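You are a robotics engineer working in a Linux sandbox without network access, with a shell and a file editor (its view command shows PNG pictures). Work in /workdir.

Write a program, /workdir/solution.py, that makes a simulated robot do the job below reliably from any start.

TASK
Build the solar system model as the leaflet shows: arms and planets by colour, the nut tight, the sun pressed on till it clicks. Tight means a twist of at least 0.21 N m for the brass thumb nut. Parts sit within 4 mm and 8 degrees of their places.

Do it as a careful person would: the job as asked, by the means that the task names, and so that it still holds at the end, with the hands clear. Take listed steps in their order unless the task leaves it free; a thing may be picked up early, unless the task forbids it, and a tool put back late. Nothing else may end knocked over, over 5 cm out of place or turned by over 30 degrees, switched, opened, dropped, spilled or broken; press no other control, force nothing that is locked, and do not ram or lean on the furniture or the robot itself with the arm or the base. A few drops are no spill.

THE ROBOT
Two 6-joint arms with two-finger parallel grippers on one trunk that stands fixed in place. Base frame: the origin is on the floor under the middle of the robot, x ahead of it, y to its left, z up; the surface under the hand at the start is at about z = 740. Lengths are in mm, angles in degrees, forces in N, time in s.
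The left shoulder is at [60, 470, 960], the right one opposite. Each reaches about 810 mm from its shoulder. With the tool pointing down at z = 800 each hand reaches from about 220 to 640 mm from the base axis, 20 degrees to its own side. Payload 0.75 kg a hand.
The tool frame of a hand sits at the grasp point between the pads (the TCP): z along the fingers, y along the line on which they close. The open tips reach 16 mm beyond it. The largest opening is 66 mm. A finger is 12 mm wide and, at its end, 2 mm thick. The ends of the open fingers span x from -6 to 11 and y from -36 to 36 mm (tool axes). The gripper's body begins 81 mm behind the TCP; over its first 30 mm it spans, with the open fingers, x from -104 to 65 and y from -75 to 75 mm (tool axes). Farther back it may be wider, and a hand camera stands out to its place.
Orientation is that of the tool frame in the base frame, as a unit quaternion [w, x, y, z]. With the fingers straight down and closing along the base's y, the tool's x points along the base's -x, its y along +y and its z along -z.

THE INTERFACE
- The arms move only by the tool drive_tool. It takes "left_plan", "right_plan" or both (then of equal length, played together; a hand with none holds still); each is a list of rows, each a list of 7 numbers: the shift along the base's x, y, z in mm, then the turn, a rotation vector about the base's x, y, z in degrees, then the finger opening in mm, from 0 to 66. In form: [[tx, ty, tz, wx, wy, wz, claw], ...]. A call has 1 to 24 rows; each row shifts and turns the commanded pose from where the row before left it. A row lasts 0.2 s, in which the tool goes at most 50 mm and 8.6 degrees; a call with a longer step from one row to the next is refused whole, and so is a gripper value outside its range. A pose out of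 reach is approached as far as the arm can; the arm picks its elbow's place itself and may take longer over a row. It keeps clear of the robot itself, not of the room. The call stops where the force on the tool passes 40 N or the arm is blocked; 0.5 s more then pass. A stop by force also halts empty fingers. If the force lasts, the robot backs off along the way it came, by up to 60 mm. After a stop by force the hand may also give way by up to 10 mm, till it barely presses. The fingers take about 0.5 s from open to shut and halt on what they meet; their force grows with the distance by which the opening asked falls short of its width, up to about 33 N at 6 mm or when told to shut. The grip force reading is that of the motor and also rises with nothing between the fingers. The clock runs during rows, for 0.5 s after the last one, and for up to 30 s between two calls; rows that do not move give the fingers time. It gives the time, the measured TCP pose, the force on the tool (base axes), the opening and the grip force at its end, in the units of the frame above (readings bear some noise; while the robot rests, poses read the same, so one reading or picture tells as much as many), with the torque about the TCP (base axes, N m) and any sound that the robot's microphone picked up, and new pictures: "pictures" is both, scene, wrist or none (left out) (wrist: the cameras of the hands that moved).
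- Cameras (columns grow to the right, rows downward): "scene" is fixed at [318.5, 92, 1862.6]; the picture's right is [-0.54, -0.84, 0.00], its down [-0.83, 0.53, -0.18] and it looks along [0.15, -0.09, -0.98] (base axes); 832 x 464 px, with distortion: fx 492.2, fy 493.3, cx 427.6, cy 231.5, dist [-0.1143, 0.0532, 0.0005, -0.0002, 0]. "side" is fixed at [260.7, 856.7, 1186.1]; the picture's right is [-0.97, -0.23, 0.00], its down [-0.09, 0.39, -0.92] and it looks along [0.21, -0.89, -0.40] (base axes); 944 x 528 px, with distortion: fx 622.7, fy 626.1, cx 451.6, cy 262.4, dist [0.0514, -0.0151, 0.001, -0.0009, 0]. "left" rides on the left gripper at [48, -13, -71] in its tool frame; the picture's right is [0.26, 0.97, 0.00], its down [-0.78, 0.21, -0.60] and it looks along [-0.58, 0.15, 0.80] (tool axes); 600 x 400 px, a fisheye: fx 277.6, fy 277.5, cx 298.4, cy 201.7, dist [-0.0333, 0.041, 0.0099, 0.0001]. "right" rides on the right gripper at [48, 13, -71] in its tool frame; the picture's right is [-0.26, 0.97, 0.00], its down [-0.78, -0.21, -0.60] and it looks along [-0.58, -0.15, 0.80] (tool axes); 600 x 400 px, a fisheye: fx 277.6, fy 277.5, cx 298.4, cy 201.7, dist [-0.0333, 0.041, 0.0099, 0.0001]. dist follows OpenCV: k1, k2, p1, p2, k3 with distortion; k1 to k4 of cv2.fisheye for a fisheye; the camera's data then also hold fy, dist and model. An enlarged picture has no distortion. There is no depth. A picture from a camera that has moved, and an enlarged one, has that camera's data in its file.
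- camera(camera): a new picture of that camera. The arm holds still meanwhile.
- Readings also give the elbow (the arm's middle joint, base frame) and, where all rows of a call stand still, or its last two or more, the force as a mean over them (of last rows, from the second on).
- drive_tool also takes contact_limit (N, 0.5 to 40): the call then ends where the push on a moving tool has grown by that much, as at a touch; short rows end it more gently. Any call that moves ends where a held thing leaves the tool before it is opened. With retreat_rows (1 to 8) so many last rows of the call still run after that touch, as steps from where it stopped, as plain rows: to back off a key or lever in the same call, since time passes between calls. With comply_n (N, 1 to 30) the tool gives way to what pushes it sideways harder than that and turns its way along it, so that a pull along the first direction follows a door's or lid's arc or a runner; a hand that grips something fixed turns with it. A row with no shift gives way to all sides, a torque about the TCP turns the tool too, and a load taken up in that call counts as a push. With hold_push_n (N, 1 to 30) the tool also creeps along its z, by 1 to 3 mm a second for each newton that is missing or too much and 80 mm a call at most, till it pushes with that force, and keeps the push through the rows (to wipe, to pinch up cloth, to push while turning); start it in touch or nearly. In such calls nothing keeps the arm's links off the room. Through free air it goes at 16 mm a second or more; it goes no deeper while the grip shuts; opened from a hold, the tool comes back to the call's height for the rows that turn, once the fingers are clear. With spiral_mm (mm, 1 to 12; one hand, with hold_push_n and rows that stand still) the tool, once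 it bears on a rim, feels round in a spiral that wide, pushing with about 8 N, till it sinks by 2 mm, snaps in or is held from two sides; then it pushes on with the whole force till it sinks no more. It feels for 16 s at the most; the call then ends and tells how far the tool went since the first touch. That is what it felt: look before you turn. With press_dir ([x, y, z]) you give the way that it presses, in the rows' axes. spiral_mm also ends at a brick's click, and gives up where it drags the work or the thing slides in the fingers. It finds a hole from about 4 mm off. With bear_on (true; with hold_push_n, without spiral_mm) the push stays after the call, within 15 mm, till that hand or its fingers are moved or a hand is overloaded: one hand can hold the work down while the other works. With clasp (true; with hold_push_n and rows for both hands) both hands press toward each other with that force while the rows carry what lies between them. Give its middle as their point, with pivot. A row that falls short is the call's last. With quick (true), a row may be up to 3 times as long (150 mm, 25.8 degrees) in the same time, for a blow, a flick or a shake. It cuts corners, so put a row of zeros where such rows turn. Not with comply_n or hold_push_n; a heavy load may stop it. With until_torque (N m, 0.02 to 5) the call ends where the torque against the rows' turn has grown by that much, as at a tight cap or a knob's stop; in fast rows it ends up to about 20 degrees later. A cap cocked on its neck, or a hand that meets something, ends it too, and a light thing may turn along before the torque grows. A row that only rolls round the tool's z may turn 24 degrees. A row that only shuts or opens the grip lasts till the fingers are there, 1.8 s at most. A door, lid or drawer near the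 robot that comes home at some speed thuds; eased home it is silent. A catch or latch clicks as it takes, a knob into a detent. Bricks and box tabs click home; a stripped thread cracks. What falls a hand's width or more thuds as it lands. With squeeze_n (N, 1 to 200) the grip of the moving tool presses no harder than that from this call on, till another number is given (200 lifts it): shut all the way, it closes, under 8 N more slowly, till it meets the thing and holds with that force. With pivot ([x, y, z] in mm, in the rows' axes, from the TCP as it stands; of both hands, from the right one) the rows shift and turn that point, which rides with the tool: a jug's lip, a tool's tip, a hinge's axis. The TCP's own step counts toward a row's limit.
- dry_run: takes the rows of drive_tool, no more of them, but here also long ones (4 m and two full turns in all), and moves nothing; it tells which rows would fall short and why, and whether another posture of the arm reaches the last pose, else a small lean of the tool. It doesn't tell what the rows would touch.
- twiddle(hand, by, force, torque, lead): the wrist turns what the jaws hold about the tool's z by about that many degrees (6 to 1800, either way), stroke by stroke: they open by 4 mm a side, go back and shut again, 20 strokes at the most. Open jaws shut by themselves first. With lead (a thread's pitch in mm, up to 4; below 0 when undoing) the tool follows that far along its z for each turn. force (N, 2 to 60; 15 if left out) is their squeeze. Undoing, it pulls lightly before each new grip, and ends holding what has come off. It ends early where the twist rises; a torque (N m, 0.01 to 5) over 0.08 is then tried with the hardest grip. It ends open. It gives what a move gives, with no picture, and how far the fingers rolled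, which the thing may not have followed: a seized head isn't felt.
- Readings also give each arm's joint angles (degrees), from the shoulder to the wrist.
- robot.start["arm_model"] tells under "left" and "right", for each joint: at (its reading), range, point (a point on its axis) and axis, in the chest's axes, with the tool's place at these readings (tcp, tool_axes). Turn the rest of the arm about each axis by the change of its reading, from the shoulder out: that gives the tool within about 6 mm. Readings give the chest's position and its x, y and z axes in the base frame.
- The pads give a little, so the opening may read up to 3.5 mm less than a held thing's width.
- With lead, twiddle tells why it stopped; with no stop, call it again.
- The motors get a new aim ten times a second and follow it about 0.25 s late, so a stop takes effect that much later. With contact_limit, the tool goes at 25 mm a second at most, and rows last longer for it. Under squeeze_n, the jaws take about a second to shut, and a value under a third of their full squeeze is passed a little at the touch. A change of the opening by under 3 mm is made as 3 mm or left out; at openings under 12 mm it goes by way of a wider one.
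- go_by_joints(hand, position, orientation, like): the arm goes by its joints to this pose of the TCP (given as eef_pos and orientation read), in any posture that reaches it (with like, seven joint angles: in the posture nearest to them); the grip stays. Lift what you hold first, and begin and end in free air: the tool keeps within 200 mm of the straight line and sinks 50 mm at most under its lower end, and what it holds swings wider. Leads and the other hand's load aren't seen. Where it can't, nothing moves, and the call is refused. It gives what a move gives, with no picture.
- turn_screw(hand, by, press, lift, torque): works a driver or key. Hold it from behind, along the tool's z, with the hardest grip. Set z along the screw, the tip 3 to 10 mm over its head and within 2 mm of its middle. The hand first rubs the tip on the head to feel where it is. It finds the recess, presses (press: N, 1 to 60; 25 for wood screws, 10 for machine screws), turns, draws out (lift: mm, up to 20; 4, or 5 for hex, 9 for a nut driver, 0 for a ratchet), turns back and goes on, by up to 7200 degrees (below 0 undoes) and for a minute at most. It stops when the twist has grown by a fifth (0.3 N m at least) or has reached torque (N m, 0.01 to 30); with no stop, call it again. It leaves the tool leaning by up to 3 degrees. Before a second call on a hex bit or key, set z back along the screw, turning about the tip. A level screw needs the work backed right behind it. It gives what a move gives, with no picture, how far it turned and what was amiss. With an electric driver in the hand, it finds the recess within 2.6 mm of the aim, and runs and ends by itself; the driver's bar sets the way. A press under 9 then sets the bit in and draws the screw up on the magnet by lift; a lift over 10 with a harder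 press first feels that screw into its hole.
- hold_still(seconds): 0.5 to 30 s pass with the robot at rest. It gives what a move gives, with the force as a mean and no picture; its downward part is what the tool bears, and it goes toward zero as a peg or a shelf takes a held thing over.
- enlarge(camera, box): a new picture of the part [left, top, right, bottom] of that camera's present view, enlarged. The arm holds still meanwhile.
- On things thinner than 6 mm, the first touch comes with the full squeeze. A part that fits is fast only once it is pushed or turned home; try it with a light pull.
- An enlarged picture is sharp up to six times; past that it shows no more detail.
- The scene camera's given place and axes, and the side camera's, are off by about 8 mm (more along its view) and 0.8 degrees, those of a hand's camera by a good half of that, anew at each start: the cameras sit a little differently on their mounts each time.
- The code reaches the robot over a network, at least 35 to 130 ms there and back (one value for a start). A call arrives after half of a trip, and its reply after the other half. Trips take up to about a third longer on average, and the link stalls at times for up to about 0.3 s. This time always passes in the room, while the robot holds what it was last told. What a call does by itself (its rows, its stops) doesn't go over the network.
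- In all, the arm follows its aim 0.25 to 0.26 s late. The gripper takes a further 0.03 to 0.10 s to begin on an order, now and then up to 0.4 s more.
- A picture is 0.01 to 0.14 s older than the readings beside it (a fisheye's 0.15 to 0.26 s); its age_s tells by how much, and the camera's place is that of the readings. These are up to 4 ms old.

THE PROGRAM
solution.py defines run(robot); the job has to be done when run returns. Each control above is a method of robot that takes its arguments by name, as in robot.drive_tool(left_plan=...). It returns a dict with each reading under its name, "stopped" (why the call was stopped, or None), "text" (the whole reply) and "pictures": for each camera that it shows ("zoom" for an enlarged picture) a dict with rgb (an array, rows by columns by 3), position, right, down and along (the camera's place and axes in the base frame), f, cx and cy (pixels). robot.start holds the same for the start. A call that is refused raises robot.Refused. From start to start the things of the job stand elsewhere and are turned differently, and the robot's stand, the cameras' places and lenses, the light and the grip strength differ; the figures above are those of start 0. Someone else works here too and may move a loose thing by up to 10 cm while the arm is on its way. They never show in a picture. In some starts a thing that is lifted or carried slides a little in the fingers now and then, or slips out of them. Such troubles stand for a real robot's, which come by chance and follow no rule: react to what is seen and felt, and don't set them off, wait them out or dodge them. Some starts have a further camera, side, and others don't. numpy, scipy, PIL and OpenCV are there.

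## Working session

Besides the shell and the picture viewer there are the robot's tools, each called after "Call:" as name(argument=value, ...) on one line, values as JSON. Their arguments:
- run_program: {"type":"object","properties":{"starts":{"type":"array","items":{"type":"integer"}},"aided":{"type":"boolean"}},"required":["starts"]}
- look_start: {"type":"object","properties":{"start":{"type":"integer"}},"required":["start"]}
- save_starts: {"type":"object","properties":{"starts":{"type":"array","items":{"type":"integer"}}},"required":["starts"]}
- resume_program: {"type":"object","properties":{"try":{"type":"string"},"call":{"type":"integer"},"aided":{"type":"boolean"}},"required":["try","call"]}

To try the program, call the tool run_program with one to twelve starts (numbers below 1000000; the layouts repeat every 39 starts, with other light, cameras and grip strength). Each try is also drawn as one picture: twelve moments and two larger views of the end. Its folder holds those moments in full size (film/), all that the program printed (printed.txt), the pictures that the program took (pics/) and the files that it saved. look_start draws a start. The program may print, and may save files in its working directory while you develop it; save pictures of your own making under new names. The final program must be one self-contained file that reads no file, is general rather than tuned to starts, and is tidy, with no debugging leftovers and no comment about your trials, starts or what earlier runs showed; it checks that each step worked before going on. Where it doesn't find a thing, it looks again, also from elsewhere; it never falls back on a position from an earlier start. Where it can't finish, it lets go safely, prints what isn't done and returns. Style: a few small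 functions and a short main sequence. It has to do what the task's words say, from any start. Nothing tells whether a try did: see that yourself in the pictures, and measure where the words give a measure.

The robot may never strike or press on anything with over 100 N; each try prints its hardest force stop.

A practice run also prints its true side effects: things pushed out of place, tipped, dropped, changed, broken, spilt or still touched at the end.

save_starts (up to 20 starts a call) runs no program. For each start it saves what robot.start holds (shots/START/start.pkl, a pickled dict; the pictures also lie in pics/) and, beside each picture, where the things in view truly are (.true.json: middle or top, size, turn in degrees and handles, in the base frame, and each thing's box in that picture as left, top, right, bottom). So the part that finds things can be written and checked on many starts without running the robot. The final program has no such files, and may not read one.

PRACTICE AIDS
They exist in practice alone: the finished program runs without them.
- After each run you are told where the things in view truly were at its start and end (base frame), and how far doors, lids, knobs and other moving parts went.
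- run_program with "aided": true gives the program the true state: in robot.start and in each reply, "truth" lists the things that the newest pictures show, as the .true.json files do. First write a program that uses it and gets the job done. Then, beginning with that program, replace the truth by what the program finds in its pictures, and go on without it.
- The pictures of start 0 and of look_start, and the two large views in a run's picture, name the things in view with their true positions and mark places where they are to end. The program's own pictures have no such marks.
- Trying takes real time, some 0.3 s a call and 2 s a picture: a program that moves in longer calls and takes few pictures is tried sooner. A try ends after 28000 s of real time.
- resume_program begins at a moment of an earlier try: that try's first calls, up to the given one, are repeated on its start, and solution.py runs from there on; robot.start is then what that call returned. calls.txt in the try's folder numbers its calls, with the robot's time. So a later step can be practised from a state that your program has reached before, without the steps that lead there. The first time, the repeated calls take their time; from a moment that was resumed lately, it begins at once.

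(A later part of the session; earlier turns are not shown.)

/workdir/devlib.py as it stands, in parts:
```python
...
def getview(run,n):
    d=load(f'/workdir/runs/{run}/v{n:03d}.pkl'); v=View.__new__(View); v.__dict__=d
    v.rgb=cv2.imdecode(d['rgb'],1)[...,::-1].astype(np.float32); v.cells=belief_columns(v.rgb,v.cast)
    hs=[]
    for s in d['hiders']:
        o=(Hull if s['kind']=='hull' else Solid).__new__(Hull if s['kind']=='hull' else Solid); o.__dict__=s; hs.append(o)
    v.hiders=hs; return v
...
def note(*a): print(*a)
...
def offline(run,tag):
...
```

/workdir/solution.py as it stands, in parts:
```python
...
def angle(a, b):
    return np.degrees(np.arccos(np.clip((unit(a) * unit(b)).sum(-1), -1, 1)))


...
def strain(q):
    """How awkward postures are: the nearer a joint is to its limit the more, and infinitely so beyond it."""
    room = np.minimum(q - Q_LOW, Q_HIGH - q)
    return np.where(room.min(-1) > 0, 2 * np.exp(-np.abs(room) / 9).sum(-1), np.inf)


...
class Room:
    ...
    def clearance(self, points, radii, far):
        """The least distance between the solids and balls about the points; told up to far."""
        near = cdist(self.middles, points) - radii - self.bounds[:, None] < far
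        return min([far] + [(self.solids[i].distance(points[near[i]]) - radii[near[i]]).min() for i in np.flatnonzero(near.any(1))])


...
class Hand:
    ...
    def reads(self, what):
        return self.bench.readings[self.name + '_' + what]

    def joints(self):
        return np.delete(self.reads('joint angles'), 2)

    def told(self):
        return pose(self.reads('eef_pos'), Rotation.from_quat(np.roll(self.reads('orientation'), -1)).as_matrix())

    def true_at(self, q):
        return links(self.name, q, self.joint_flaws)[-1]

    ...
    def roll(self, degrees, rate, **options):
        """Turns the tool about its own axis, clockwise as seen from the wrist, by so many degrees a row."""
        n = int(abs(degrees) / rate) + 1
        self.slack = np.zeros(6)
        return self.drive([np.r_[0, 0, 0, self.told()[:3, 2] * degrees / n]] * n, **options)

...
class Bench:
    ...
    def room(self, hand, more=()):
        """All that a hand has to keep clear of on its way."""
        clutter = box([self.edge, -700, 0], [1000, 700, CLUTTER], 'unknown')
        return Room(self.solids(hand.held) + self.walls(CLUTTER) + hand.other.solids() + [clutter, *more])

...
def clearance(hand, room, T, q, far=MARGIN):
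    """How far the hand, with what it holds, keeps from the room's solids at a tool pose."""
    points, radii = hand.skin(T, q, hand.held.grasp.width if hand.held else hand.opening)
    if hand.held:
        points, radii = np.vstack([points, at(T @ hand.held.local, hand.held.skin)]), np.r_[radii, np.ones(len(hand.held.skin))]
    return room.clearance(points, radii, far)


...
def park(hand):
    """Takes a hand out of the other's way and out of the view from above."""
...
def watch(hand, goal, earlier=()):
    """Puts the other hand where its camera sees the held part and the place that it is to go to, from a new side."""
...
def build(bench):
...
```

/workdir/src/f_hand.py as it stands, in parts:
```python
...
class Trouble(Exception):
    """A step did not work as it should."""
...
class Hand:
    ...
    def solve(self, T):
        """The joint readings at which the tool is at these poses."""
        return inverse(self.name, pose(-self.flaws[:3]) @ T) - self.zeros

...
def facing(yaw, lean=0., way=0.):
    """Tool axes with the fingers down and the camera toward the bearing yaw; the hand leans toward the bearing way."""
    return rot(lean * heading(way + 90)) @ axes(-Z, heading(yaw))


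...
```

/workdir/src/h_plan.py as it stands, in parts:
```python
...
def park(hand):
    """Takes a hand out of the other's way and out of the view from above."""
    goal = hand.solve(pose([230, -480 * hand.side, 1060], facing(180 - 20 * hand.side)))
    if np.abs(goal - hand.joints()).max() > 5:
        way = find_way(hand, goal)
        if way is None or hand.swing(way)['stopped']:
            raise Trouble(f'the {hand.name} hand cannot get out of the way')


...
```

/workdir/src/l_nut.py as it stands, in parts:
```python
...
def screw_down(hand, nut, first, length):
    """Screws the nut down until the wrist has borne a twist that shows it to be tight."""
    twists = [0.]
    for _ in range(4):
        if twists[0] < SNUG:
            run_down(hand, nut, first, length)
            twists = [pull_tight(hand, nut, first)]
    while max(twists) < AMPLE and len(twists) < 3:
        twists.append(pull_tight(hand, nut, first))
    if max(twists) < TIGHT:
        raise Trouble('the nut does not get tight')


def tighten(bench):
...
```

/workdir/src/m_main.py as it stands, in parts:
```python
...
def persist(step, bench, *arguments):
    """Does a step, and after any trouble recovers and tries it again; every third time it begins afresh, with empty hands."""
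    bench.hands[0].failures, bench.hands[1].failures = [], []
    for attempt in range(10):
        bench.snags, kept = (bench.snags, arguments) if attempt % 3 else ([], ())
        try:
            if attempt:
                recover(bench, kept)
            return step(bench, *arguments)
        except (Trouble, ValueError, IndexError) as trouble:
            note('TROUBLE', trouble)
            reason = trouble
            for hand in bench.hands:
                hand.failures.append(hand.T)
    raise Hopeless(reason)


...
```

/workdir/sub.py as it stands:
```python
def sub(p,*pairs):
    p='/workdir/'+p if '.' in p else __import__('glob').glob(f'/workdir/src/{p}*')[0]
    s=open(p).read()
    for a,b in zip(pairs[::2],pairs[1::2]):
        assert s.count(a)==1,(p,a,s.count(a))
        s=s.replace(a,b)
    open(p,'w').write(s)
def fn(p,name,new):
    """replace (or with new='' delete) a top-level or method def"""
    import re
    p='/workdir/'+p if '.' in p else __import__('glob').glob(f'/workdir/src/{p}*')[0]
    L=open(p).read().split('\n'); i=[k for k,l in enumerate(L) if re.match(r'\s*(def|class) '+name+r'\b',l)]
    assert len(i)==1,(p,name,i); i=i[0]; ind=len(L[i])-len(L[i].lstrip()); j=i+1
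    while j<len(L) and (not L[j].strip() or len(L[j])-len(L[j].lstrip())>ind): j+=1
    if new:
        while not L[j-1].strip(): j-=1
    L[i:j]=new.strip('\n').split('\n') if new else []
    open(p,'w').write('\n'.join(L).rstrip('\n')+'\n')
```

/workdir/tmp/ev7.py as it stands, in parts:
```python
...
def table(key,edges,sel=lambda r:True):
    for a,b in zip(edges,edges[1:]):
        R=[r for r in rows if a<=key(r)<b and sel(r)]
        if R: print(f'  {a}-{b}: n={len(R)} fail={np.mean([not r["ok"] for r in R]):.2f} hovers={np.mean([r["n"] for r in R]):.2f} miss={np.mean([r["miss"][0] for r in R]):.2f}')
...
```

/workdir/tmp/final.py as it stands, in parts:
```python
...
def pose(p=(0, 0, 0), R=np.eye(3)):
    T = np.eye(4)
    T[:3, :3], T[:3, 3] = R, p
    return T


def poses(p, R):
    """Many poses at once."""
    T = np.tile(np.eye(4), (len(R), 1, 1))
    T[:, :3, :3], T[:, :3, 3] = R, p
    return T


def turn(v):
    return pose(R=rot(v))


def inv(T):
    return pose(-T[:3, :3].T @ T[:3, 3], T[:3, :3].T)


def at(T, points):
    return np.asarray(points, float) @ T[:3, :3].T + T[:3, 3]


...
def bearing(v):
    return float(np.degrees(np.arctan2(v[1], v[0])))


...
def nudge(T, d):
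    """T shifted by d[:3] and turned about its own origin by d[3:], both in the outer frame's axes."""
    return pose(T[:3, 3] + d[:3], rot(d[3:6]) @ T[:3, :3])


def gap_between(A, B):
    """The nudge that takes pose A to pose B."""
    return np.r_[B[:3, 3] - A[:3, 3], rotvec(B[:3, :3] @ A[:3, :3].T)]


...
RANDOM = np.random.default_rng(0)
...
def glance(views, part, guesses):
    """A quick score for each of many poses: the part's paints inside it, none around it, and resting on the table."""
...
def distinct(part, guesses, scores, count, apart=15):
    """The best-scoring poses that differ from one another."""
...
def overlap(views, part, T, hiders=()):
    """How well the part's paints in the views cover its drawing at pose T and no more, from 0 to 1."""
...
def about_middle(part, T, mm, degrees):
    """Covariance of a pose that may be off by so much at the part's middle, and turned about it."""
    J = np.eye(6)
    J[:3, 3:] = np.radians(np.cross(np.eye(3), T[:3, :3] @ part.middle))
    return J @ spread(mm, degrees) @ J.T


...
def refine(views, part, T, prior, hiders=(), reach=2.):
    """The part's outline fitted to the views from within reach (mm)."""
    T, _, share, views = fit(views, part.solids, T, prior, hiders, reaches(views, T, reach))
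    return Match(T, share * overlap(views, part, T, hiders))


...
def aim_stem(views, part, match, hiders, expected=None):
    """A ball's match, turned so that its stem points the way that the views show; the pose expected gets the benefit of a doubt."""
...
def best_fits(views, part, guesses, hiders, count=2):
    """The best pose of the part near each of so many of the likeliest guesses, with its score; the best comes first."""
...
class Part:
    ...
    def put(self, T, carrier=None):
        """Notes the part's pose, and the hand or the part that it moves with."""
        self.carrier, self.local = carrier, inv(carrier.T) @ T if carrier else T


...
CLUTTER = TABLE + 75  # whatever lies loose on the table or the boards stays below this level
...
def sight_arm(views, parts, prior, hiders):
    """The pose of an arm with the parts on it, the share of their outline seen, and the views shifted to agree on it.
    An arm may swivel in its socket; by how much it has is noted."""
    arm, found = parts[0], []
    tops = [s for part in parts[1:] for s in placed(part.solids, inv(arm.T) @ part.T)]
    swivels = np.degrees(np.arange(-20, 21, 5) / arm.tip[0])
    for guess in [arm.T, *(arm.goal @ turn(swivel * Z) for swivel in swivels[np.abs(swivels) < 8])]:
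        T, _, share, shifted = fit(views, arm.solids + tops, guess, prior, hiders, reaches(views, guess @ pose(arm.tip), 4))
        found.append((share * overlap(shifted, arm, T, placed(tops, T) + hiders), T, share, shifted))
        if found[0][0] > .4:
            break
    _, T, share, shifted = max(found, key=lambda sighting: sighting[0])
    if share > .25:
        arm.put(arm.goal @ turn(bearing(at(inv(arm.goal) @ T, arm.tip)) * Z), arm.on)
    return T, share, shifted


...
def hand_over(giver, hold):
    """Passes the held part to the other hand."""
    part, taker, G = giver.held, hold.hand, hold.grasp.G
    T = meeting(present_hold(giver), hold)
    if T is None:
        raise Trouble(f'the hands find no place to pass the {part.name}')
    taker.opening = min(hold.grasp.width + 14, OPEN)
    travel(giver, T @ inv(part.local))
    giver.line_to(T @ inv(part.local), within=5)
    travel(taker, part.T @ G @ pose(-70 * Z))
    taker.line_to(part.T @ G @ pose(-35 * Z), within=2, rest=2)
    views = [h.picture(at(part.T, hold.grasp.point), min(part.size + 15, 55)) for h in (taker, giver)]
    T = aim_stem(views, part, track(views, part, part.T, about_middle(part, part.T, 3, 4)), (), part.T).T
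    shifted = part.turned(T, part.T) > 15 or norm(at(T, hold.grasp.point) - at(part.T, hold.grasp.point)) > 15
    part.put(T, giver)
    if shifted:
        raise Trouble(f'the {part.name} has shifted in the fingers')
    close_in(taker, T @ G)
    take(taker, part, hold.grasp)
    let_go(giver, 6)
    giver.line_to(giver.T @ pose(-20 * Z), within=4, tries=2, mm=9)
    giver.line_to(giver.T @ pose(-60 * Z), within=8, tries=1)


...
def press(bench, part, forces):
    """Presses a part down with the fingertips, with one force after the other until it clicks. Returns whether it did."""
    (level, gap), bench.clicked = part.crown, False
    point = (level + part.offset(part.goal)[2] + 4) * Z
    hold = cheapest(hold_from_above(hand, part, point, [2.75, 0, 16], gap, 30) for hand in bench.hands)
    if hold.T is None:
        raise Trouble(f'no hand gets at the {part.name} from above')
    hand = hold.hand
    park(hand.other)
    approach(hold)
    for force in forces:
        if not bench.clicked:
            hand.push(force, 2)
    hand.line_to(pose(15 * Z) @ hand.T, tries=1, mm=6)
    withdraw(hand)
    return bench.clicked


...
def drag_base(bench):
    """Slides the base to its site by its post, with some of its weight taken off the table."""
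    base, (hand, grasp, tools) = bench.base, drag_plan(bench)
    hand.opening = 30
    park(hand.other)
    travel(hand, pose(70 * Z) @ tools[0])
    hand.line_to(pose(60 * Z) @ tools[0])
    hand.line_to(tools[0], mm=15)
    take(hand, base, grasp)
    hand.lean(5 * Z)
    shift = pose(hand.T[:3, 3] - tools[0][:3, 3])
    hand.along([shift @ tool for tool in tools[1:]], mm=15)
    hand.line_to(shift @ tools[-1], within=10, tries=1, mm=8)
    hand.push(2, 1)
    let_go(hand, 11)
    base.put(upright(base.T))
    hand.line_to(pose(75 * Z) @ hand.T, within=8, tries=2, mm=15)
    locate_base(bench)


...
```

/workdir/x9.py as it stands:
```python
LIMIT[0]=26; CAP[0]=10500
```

```bash
cd /workdir && grep -l '^def track' src/*.py; cat > tmp/e1.py <<'E'
from sub import *
fn('d_','track','''def swung_fits(views, part, T, hiders):
    """Poses of a held arm that has slid or swung between the pads, with their scores; the best comes first."""
    pivot, steps = pose(at(T, part.grasp.point), part.carrier.T[:3, :3]), RANDOM.normal(0, [7, 1.5, 7, 3, 25, 3], (4000, 6))
    guesses = pivot @ poses(steps[:, :3], Rotation.from_rotvec(steps[:, 3:], degrees=True).as_matrix()) @ inv(pivot) @ T
    likeliest = distinct(part, guesses, glance(views, part, guesses), 6, 6)
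    return sorted((refine(views, part, T, about_middle(part, T, 2, 2), hiders, 3.) for T in likeliest), key=lambda match: -match.score)


def track(views, part, T, prior, hiders=()):
    """The pose of a part that is thought to be at T, but may have slid or turned by much more than the prior says."""
    near = refine(views, part, T, prior, hiders, 3.)
    if part.kind == 'arm' and part.carrier:
        far = swung_fits(views, part, T, hiders)[0]
    else:
        guesses = np.array([nudge(T, step) for step in RANDOM.multivariate_normal(np.zeros(6), 25 * prior, 800)])
        far = best_fits(views, part, guesses, hiders)[0]
    return far if far.score > 1.2 * near.score + .02 else near
''')
sub('j_',"""    T = aim_stem(views, part, track(views, part, part.T, about_middle(part, part.T, 3, 4)), (), part.T).T
    note('handover look', gap_between(part.T, T))
""","""    T = aim_stem(views, part, track(views, part, part.T, about_middle(part, part.T, 3, 4)), (), part.T).T
    note('handover look', overlap(views, part, T), gap_between(part.T, T))
    if overlap(views, part, T) < .05:
        T = giver.T @ inv(part.grasp.G)
""")
sub('i_',"""    _, T, share, shifted = max(found, key=lambda sighting: sighting[0])
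    if share > .25:
        arm.put(arm.goal @ turn(bearing(at(inv(arm.goal) @ T, arm.tip)) * Z), arm.on)
    return T, share, shifted""","""    score, T, share, shifted = max(found, key=lambda sighting: sighting[0])
    sureness = max(share, 2 * score)
    if sureness > .25:
        arm.put(arm.goal @ turn(bearing(at(inv(arm.goal) @ T, arm.tip)) * Z), arm.on)
    return T, sureness, shifted""","The pose of an arm with the parts on it, the share of their outline seen, and","The pose of an arm with the parts on it, how surely they are seen, and")
sub('k_',"""    if hold.T is None:
        raise Trouble(f'there is no place""","""    if hold.T is None:
        part.put(hand.T @ inv(part.grasp.G), hand)
        raise Trouble(f'there is no place""","tools[1:]], mm=15)","tools[1:]], mm=9)")
sub('h_','''out of the view from above."""
    goal = hand.solve(pose([230, -480 * hand.side, 1060], facing(180 - 20 * hand.side)))''','''out of the view from above; what it holds stays over the table."""
    place = [hand.bench.edge + 130, -380 * hand.side, CLUTTER + 95 + hand.held.size] if hand.held else [230, -480 * hand.side, 1060]
    goal = hand.solve(pose(place, facing(180 - 20 * hand.side)))''')
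sub('m_',"""            note('TROUBLE', trouble)
""","""            note('TROUBLE', trouble)
            print(f'Trouble at {bench.readings["time"]:.0f} s: {trouble}.')
""")
sub('l_',"""        raise Trouble('the nut does not get tight')
""","""        raise Trouble('the nut does not get tight')
    print(f'The nut has taken a twist of {max(twists):.2f} N m, as read at the wrist.')
""")
E
PYTHONPATH=. python3 tmp/e1.py; ./mk x9.py; grep -n 'park(' src/*.py | cut -c1-110; for s in 133 83; do n=$(grep -n 'no free way' runs/049_start$s/log.txt | cut -d: -f1); sed -n "$((n-2)),$((n+3))p" runs/049_start$s/log.txt | cut -c1-150; done; n=$(grep -n 'missed the arm' runs/049_start128/log.txt | cut -d: -f1); sed -n "$((n-5)),$((n+4))p" runs/049_start128/log.txt | cut -c1-190;  W=150 ./lv 049_start84 2230 2420 'pic|stem|support'; W=150 ./lv 049_start104 295 330
```

```text
src/d_find.py
src/h_plan.py:46:        park(hand.other)
src/h_plan.py:52:def park(hand):
src/i_look.py:43:        park(hand)
src/j_skills.py:56:    park(hand.other)
src/j_skills.py:201:    park(hand.other)
src/j_skills.py:303:    park(hand.other)
src/k_site.py:69:    park(hand.other)
src/k_site.py:127:    park(hand.other)
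src/l_nut.py:104:    park(steady.hand)
src/l_nut.py:114:    park(steady.hand)
src/m_main.py:24:            park(hand)
src/m_main.py:56:        park(hand)
[3867 c1106 t2537] stem earth 10.70 5.58 0.92
[3867 c1106 t2537] measure 0.47 [ 0.6 -0.6  1.6  0.2 -0.1 -0. ] [ 1.  -0.3 32.4] 1
[3868 c1106 t2537] TROUBLE the left hand has no free way
[3904 c1115 t2563] pic 240 left
[3904 c1115 t2563] locate base 0.60 [-0.6  0.7  0.   0.   0.  -0.2]
[3944 c1115 t2563] ONWARD -1.33 (right c0.7 p[0. 0. 0.] w25.0 z[-0.  -0.1 -1. ] lean5 o35.0)
[4692 c1349 t2937] stem neptune 9.99 8.93 0.65
[4692 c1349 t2937] measure 0.54 [ 0.1 -0.2  0.3  0.2 -0.6 -0. ] [ 1.8  3.2 34.4] 1
[4692 c1349 t2937] TROUBLE the left hand has no free way
[4727 c1358 t2961] pic 289 left
[4727 c1358 t2961] locate base 0.52 [-0.4  0.2  0.   0.   0.  -0.1]
[4745 c1358 t2961] ONWARD -1.06 (right c0.9 p[0. 0. 0.] w31.0 z[ 0.1 -0.  -1. ] lean6 o41.0)
[2446 c784 t1777] STATE nut
[2452 c784 t1777] nut holds 6.59 (right c0.5 p[ 0.  0. 16.] w44 z[ 0.  0. -1.] lean0 o46) (left c3.6 p[142.   0.   5.] w12 z[-0.2  0.  -1. ] lean11 o28) (-145, 275)
[2468 c792 t1799] close in [ 1.2  0.6  0.4 -0.2  0.1 -0.1]
[2486 c807 t1820] close in [ 1.1 -1.2  1.8 -0.4 -0.  -0.1]
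[2491 c811 t1825] grip arm [129.1 122.9 -11.7] 11.47 4.60
[2491 c811 t1825] TROUBLE the left hand missed the arm
[2505 c820 t1838] pic 204 right
[2505 c820 t1838] locate base 0.11 [ 5.7 -7.   0.   0.   0.  24.9]
[2512 c822 t1844] pic 205 right
[2512 c822 t1844] locate base 0.69 [-0.2 -0.2  0.   0.   0.   0.1]
2238 seen rise nut 0.30 [0.1 0 -0.2 0.6 -0.3 0 ]
2248 locate sun 2 0.63 [634.1 -277.3 776.6] 89 0.38
2248 PLAN sun 566 4.80 (right c1.7 p[0 0 0.] w56.4 z[0.3 -0.9 -0.3] lean28 o66.0) (right c3.2 p[0 0 0.] w56.4 z[0.3 -0.9 -0.3] lean70 o66.0)
2266 last look 0.78 [-0.2 0.2 0.7 0.1 0.1 0 ]
2268 close in [-1.8 -1.2 -3.7 -0.2 0.9 -0.2]
2272 gap 54.50 56.40 [-1.6 -0.6 -0.7 0.8 0.7 0.6]
2275 ONWARD 1.17 (right c3.2 p[0 0 0.] w56.4 z[0.3 -0.9 -0.3] lean70 o66.0)
2300 measure 0.31 [-0.1 -0.4 0.9 -0.4 0.8 0 ] [-0.8 1.4 30 ] 2
2300 leeway 8
2302 hover 0.76 [-0.6 0.3 1.3]
2304 entry [-0.1 0.3 -5.6]
2306 pushed [1.1 0.6 0.1]
2306 measure 0.36 [-0.1 0 0.2 -0.2 1.2 0 ] [0.6 0.4 0.7] 2
2306 let go [7, 9, 12]
2313 CHECK sun 0.39 [-0.1 0 1.2 0 0 0 ]
2313 STATE sun
2332 close in [-0.3 0.8 -0.4 -0.2 0.2 0.1]
2334 press 8 [1.1 0.2 -1.5] [0.1 -0.4 9.5] 24.70
2337 press 14 [1.2 0.7 -1.5] [1.5 3.7 17.2] 24.70
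2339 REPLY drive_tool None heard: snap
2339 press 20 [1.8 1.4 -1.9] [-0.9 -0.1 23.1] 25.20
2349 locate base 0.55 [0.4 0.3 0 0 0 -0.1]
2356 seen rise sun 0.36 [0 0.1 -0.2 -1.7 -20 -0.2]
2356 TROUBLE the sun does not click home
2363 locate base 0.59 [0.2 -0.2 0 0 0 0.1]
2380 close in [2 0.9 1.8 0.3 -0.4 0 ]
2384 press 8 [0.2 0.4 -2.6] [-1.5 -2.3 8.7] 24.50
2387 press 14 [0.3 0.7 -2.7] [-0.8 -1.2 16.1] 24.70
2390 press 20 [0.5 0.8 -2.7] [-1.1 -1.8 22.5] 24.70
2392 press 26 [0.8 1 -2.7] [-4.7 -4.7 28.1] 24.70
2395 press 30 [1.6 2 -2.8] [-5.5 -5.9 34.2] 25.20
2404 locate base 0.26 [-0.1 0.3 0 0 0 -8.3]
2410 locate base 0.56 [0.1 0.6 0 0 0 0 ]
2420 seen rise sun 0.36 [0 0.2 -0.4 3.3 2 0.1]
298 pic 36 right
298 locate clamp disc 2 0.28 [631.1 -337.8 749.9] 0 6.77
304 pic 37 right
304 locate clamp disc 3 0.33 [630.9 -339.9 749.2] 0 2.23
308 pic 38 right
314 pic 39 right
314 locate nut 2 0.49 [372.5 -335.7 758.8] 0 29.95
317 REPLY drive_tool None heard: thud
317 pic 40 right
323 pic 41 right
323 stem venus 2.86 2.86 0.29
323 locate venus 2 0.32 [532.9 -259.2 777.7] 0 23.64
328 pic 42 right
328 stem venus 5.41 5.37 0.24
328 locate venus 3 0.34 [533.3 -259 777.8] 0 0.43
```

```bash
cd /workdir && cat > tmp/t1.py <<'E'
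from devlib import *
import time
for run,tag in (('049_start82','saturn_arm_picked'),('049_start88','ring_picked'),('049_start104','sun_picked'),('049_start77','neptune_arm_picked'),('049_start90','jupiter_picked'),('049_start79','ring_picked'),('049_start133','ring_picked')):
    b=offline(run,tag); hand=next(h for h in b.hands if h.held); got=[]
    hand.swing=lambda way,**k:(got.append(way),{'stopped':None})[1]
    park(hand); q=got[0][-1]
    print(run,tag,hand.name,b.edge,len(got[0]),hand.true_at(q)[:3,3].round(),strain(q).round(2),clearance(hand,b.room(hand),hand.true_at(q),q,60))
b=offline('049_start82','saturn_arm_picked'); part=b.parts['saturn arm']
views=[getview('049_start82',n) for n in (174,175)]; T=views[0].parts[part.name]
class H: T=views[0].tools['left']
part.carrier=H
for _ in range(6):
    t=time.time(); m=track(views,part,T,about_middle(part,T,3,4)); print(round(m.score,2),gap_between(T,m.T),round(time.time()-t,1))
E
./py tmp/t1.py | tr -s ' '; python3 strip.py solution.py; wc -l solution.py; grep -nE '\b(note|save|keep|brief)\(|pickle|open\(' solution.py; python3 -c "
import solution,ast,builtins
t=ast.parse(open('solution.py').read())
stored={n.id for n in ast.walk(t) if isinstance(n,ast.Name) and not isinstance(n.ctx,ast.Load)}|{a.arg for a in ast.walk(t) if isinstance(a,ast.arg)}|{n.name for n in ast.walk(t) if isinstance(n,(ast.FunctionDef,ast.ExceptHandler))}
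loaded={n.id for n in ast.walk(t) if isinstance(n,ast.Name) and isinstance(n.ctx,ast.Load)}
attrs={n.attr for n in ast.walk(t) if isinstance(n,ast.Attribute)}
print('undefined',loaded-stored-set(dir(solution))-set(dir(builtins)))
print('unused',[n.name for n in ast.walk(t) if isinstance(n,ast.FunctionDef) and n.name not in loaded|attrs],[n for n in dir(solution) if n not in loaded and not n.startswith('__')])
"; head -22 solution.py; sed -n '/^def wind_back/,/^def seen_rise/p' solution.py
```

```text
049_start82 saturn_arm_picked left 280.0 3 [410. 380. 974.] 0.02 60
049_start88 ring_picked right 270.0 3 [ 401. -381. 941.] 0.03 60
049_start104 sun_picked left 280.0 3 [410. 380. 950.] 0.02 60
049_start77 neptune_arm_picked left 217.0 3 [346. 381. 991.] 0.04 60
049_start90 jupiter_picked right 265.0 3 [ 395. -381. 953.] 0.02 60
049_start79 ring_picked right 285.0 3 [ 415. -381. 941.] 0.03 60
049_start133 ring_picked right 278.0 3 [ 408. -381. 941.] 0.02 60
0.44 [ 8.69 -5.96 -7.45 2.54 -4.32 5.43] 0.6
0.47 [ 8.39 -6.08 -7.33 3.53 -2.84 6.95] 0.6
0.47 [ 8.95 -6.75 -6.81 2.69 -2.9 7.24] 0.6
0.36 [ 8.64 -6.33 -8.06 0.17 -5.44 5.17] 0.6
0.43 [ 8.93 -6.94 -6.85 1.21 -3.87 6.72] 0.6
0.46 [ 8.88 -6.62 -7.52 0.53 -4.85 5.8 ] 0.5
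unused wish {'q'}
unused wish {'q'}
dead const _
dead const _
dead const _
dead const _
[] 2537 lines 160
2536 solution.py
undefined set()
unused ['run'] ['run']
import contextlib
import copy
from collections import namedtuple
from itertools import product

import cv2
import numpy as np
from scipy.linalg import block_diag
from scipy.ndimage import gaussian_filter
from scipy.spatial import ConvexHull, cKDTree
from scipy.spatial.distance import cdist
from scipy.spatial.transform import Rotation

# ---------------------------------------------------------------- geometry
X, Y, Z = np.eye(3)


def unit(v):
    v = np.asarray(v, float)
    return v / np.maximum(np.linalg.norm(v, axis=-1, keepdims=True), 1e-9)


def wind_back(hand, nut, first, aside=0.):
    """Opens the fingers round the nut and rolls them back to where a stroke begins; the nut may be so far aside of the wrist's axis."""
    middle = at(nut.goal, 18.5 * Z)
    hand.set_opening(52)
    hand.line_to(pose(middle, hand.T[:3, :3]), within=5, tries=2, point=0 * Z, mm=8)
    hand.roll(first - hand.side * hand.joints()[5], 23)
    for _ in range(2):
        hand.line_to(pose(middle, axes(-Z, hand.T[:3, 0])) @ pose(-aside * X), within=1.5, point=0 * Z, mm=8)


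def grip(hand, least, most, what):
    """Shuts the fingers on something whose width lies between two values."""
    hand.set_opening(0)
    if not least < hand.reads('finger_gap') < most:
        raise Trouble(f'the {hand.name} hand missed the {what}')


def run_down(hand, nut, first, length):
    """Runs the nut down its thread, stroke by stroke, until the twist rises."""
    for _ in range(4 + 3000 // length):
        wind_back(hand, nut, first)
        grip(hand, 25, 32, 'nut')
        stopped = hand.roll(length, 6, until_torque=.12)['stopped']
        if stopped:
            return


def pull_tight(hand, nut, first):
    """Takes the nut between the middles of the pads and turns it by small steps, until the twist is ample
    or the pads slide off, which shows as the hand wandering away. Returns the greatest twist."""
    wind_back(hand, nut, first, 2)
    grip(hand, 27, 32, 'nut')
    start, twists = hand.T[:2, 3], [0.]
    while len(twists) < 20 and twists[-1] < AMPLE and norm(hand.T[:2, 3] - start) < 4:
        hand.roll(2.5, 1.5)
        twists.append(hand.twist())
    return max(twists)


def screw_down(hand, nut, first, length):
    """Screws the nut down until the wrist has borne a twist that shows it to be tight."""
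    twists = [0.]
    for _ in range(4):
        if twists[0] < SNUG:
            run_down(hand, nut, first, length)
            twists = [pull_tight(hand, nut, first)]
    while max(twists) < AMPLE and len(twists) < 3:
        twists.append(pull_tight(hand, nut, first))
    if max(twists) < TIGHT:
        raise Trouble('the nut does not get tight')
    print(f'The nut has taken a twist of {max(twists):.2f} N m, as read at the wrist.')


def tighten(bench):
    """Tightens the nut while the other hand keeps the base from turning, and sees that the nut is down on the disc."""
    nut = bench.parts['nut']
    hold, steady, (first, length) = nut_holds(bench)
    park(steady.hand)
    approach(hold)
    wind_back(hold.hand, nut, first)
    approach(steady)
    grip(steady.hand, 8, 15, 'arm')
    screw_down(hold.hand, nut, first, length)
    for each in (hold, steady):
        each.hand.set_opening(each.opening)
    for each in (steady, hold):
        withdraw(each.hand)
    park(steady.hand)
    if seen_rise(bench, nut) > 2:
        raise Trouble('the nut has stuck above the disc')
    nut.fast = True


def seen_rise(bench, part):
```

```bash
cd /workdir && cat > tmp/e1.py <<'E'
from sub import *
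sub('l_',"""        stopped = hand.roll(length, 6, until_torque=.12)['stopped']
        note('stroke', hand.joints()[5], -hand.told()[:3, 2] @ hand.reads('ft_torque'), hand.T[:3, 3] - nut.goal[:3, 3], angle(hand.T[:3, 2], -Z), hand.reads('finger_gap'))
        if stopped:
""","""        if hand.roll(length, 6, until_torque=.12)['stopped']:
""")
sub('a_',"import contextlib\n",'''"""Builds the solar system model with two hands.

The parts are found by fitting their shapes and colours to pictures, and the hands are calibrated on the model's base.
Each part is picked up, passed between the hands if it has to be turned, and put on its seat while both cameras watch.
The main sequence is build(), at the end of the file.
"""
import contextlib
''')
E
PYTHONPATH=. python3 tmp/e1.py; python3 strip.py solution.py | tail -1; python3 -c "import solution"; head -9 solution.py; rm -rf src_bak_050; cp -r src src_bak_050; cp solution.py final_050.py; rm -rf runs/047*/pics
```

```text
[] 2542 lines 160
"""Builds the solar system model with two hands.

The parts are found by fitting their shapes and colours to pictures, and the hands are calibrated on the model's base.
Each part is picked up, passed between the hands if it has to be turned, and put on its seat while both cameras watch.
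The main sequence is build(), at the end of the file.
"""
import contextlib
import copy
from collections import namedtuple
```

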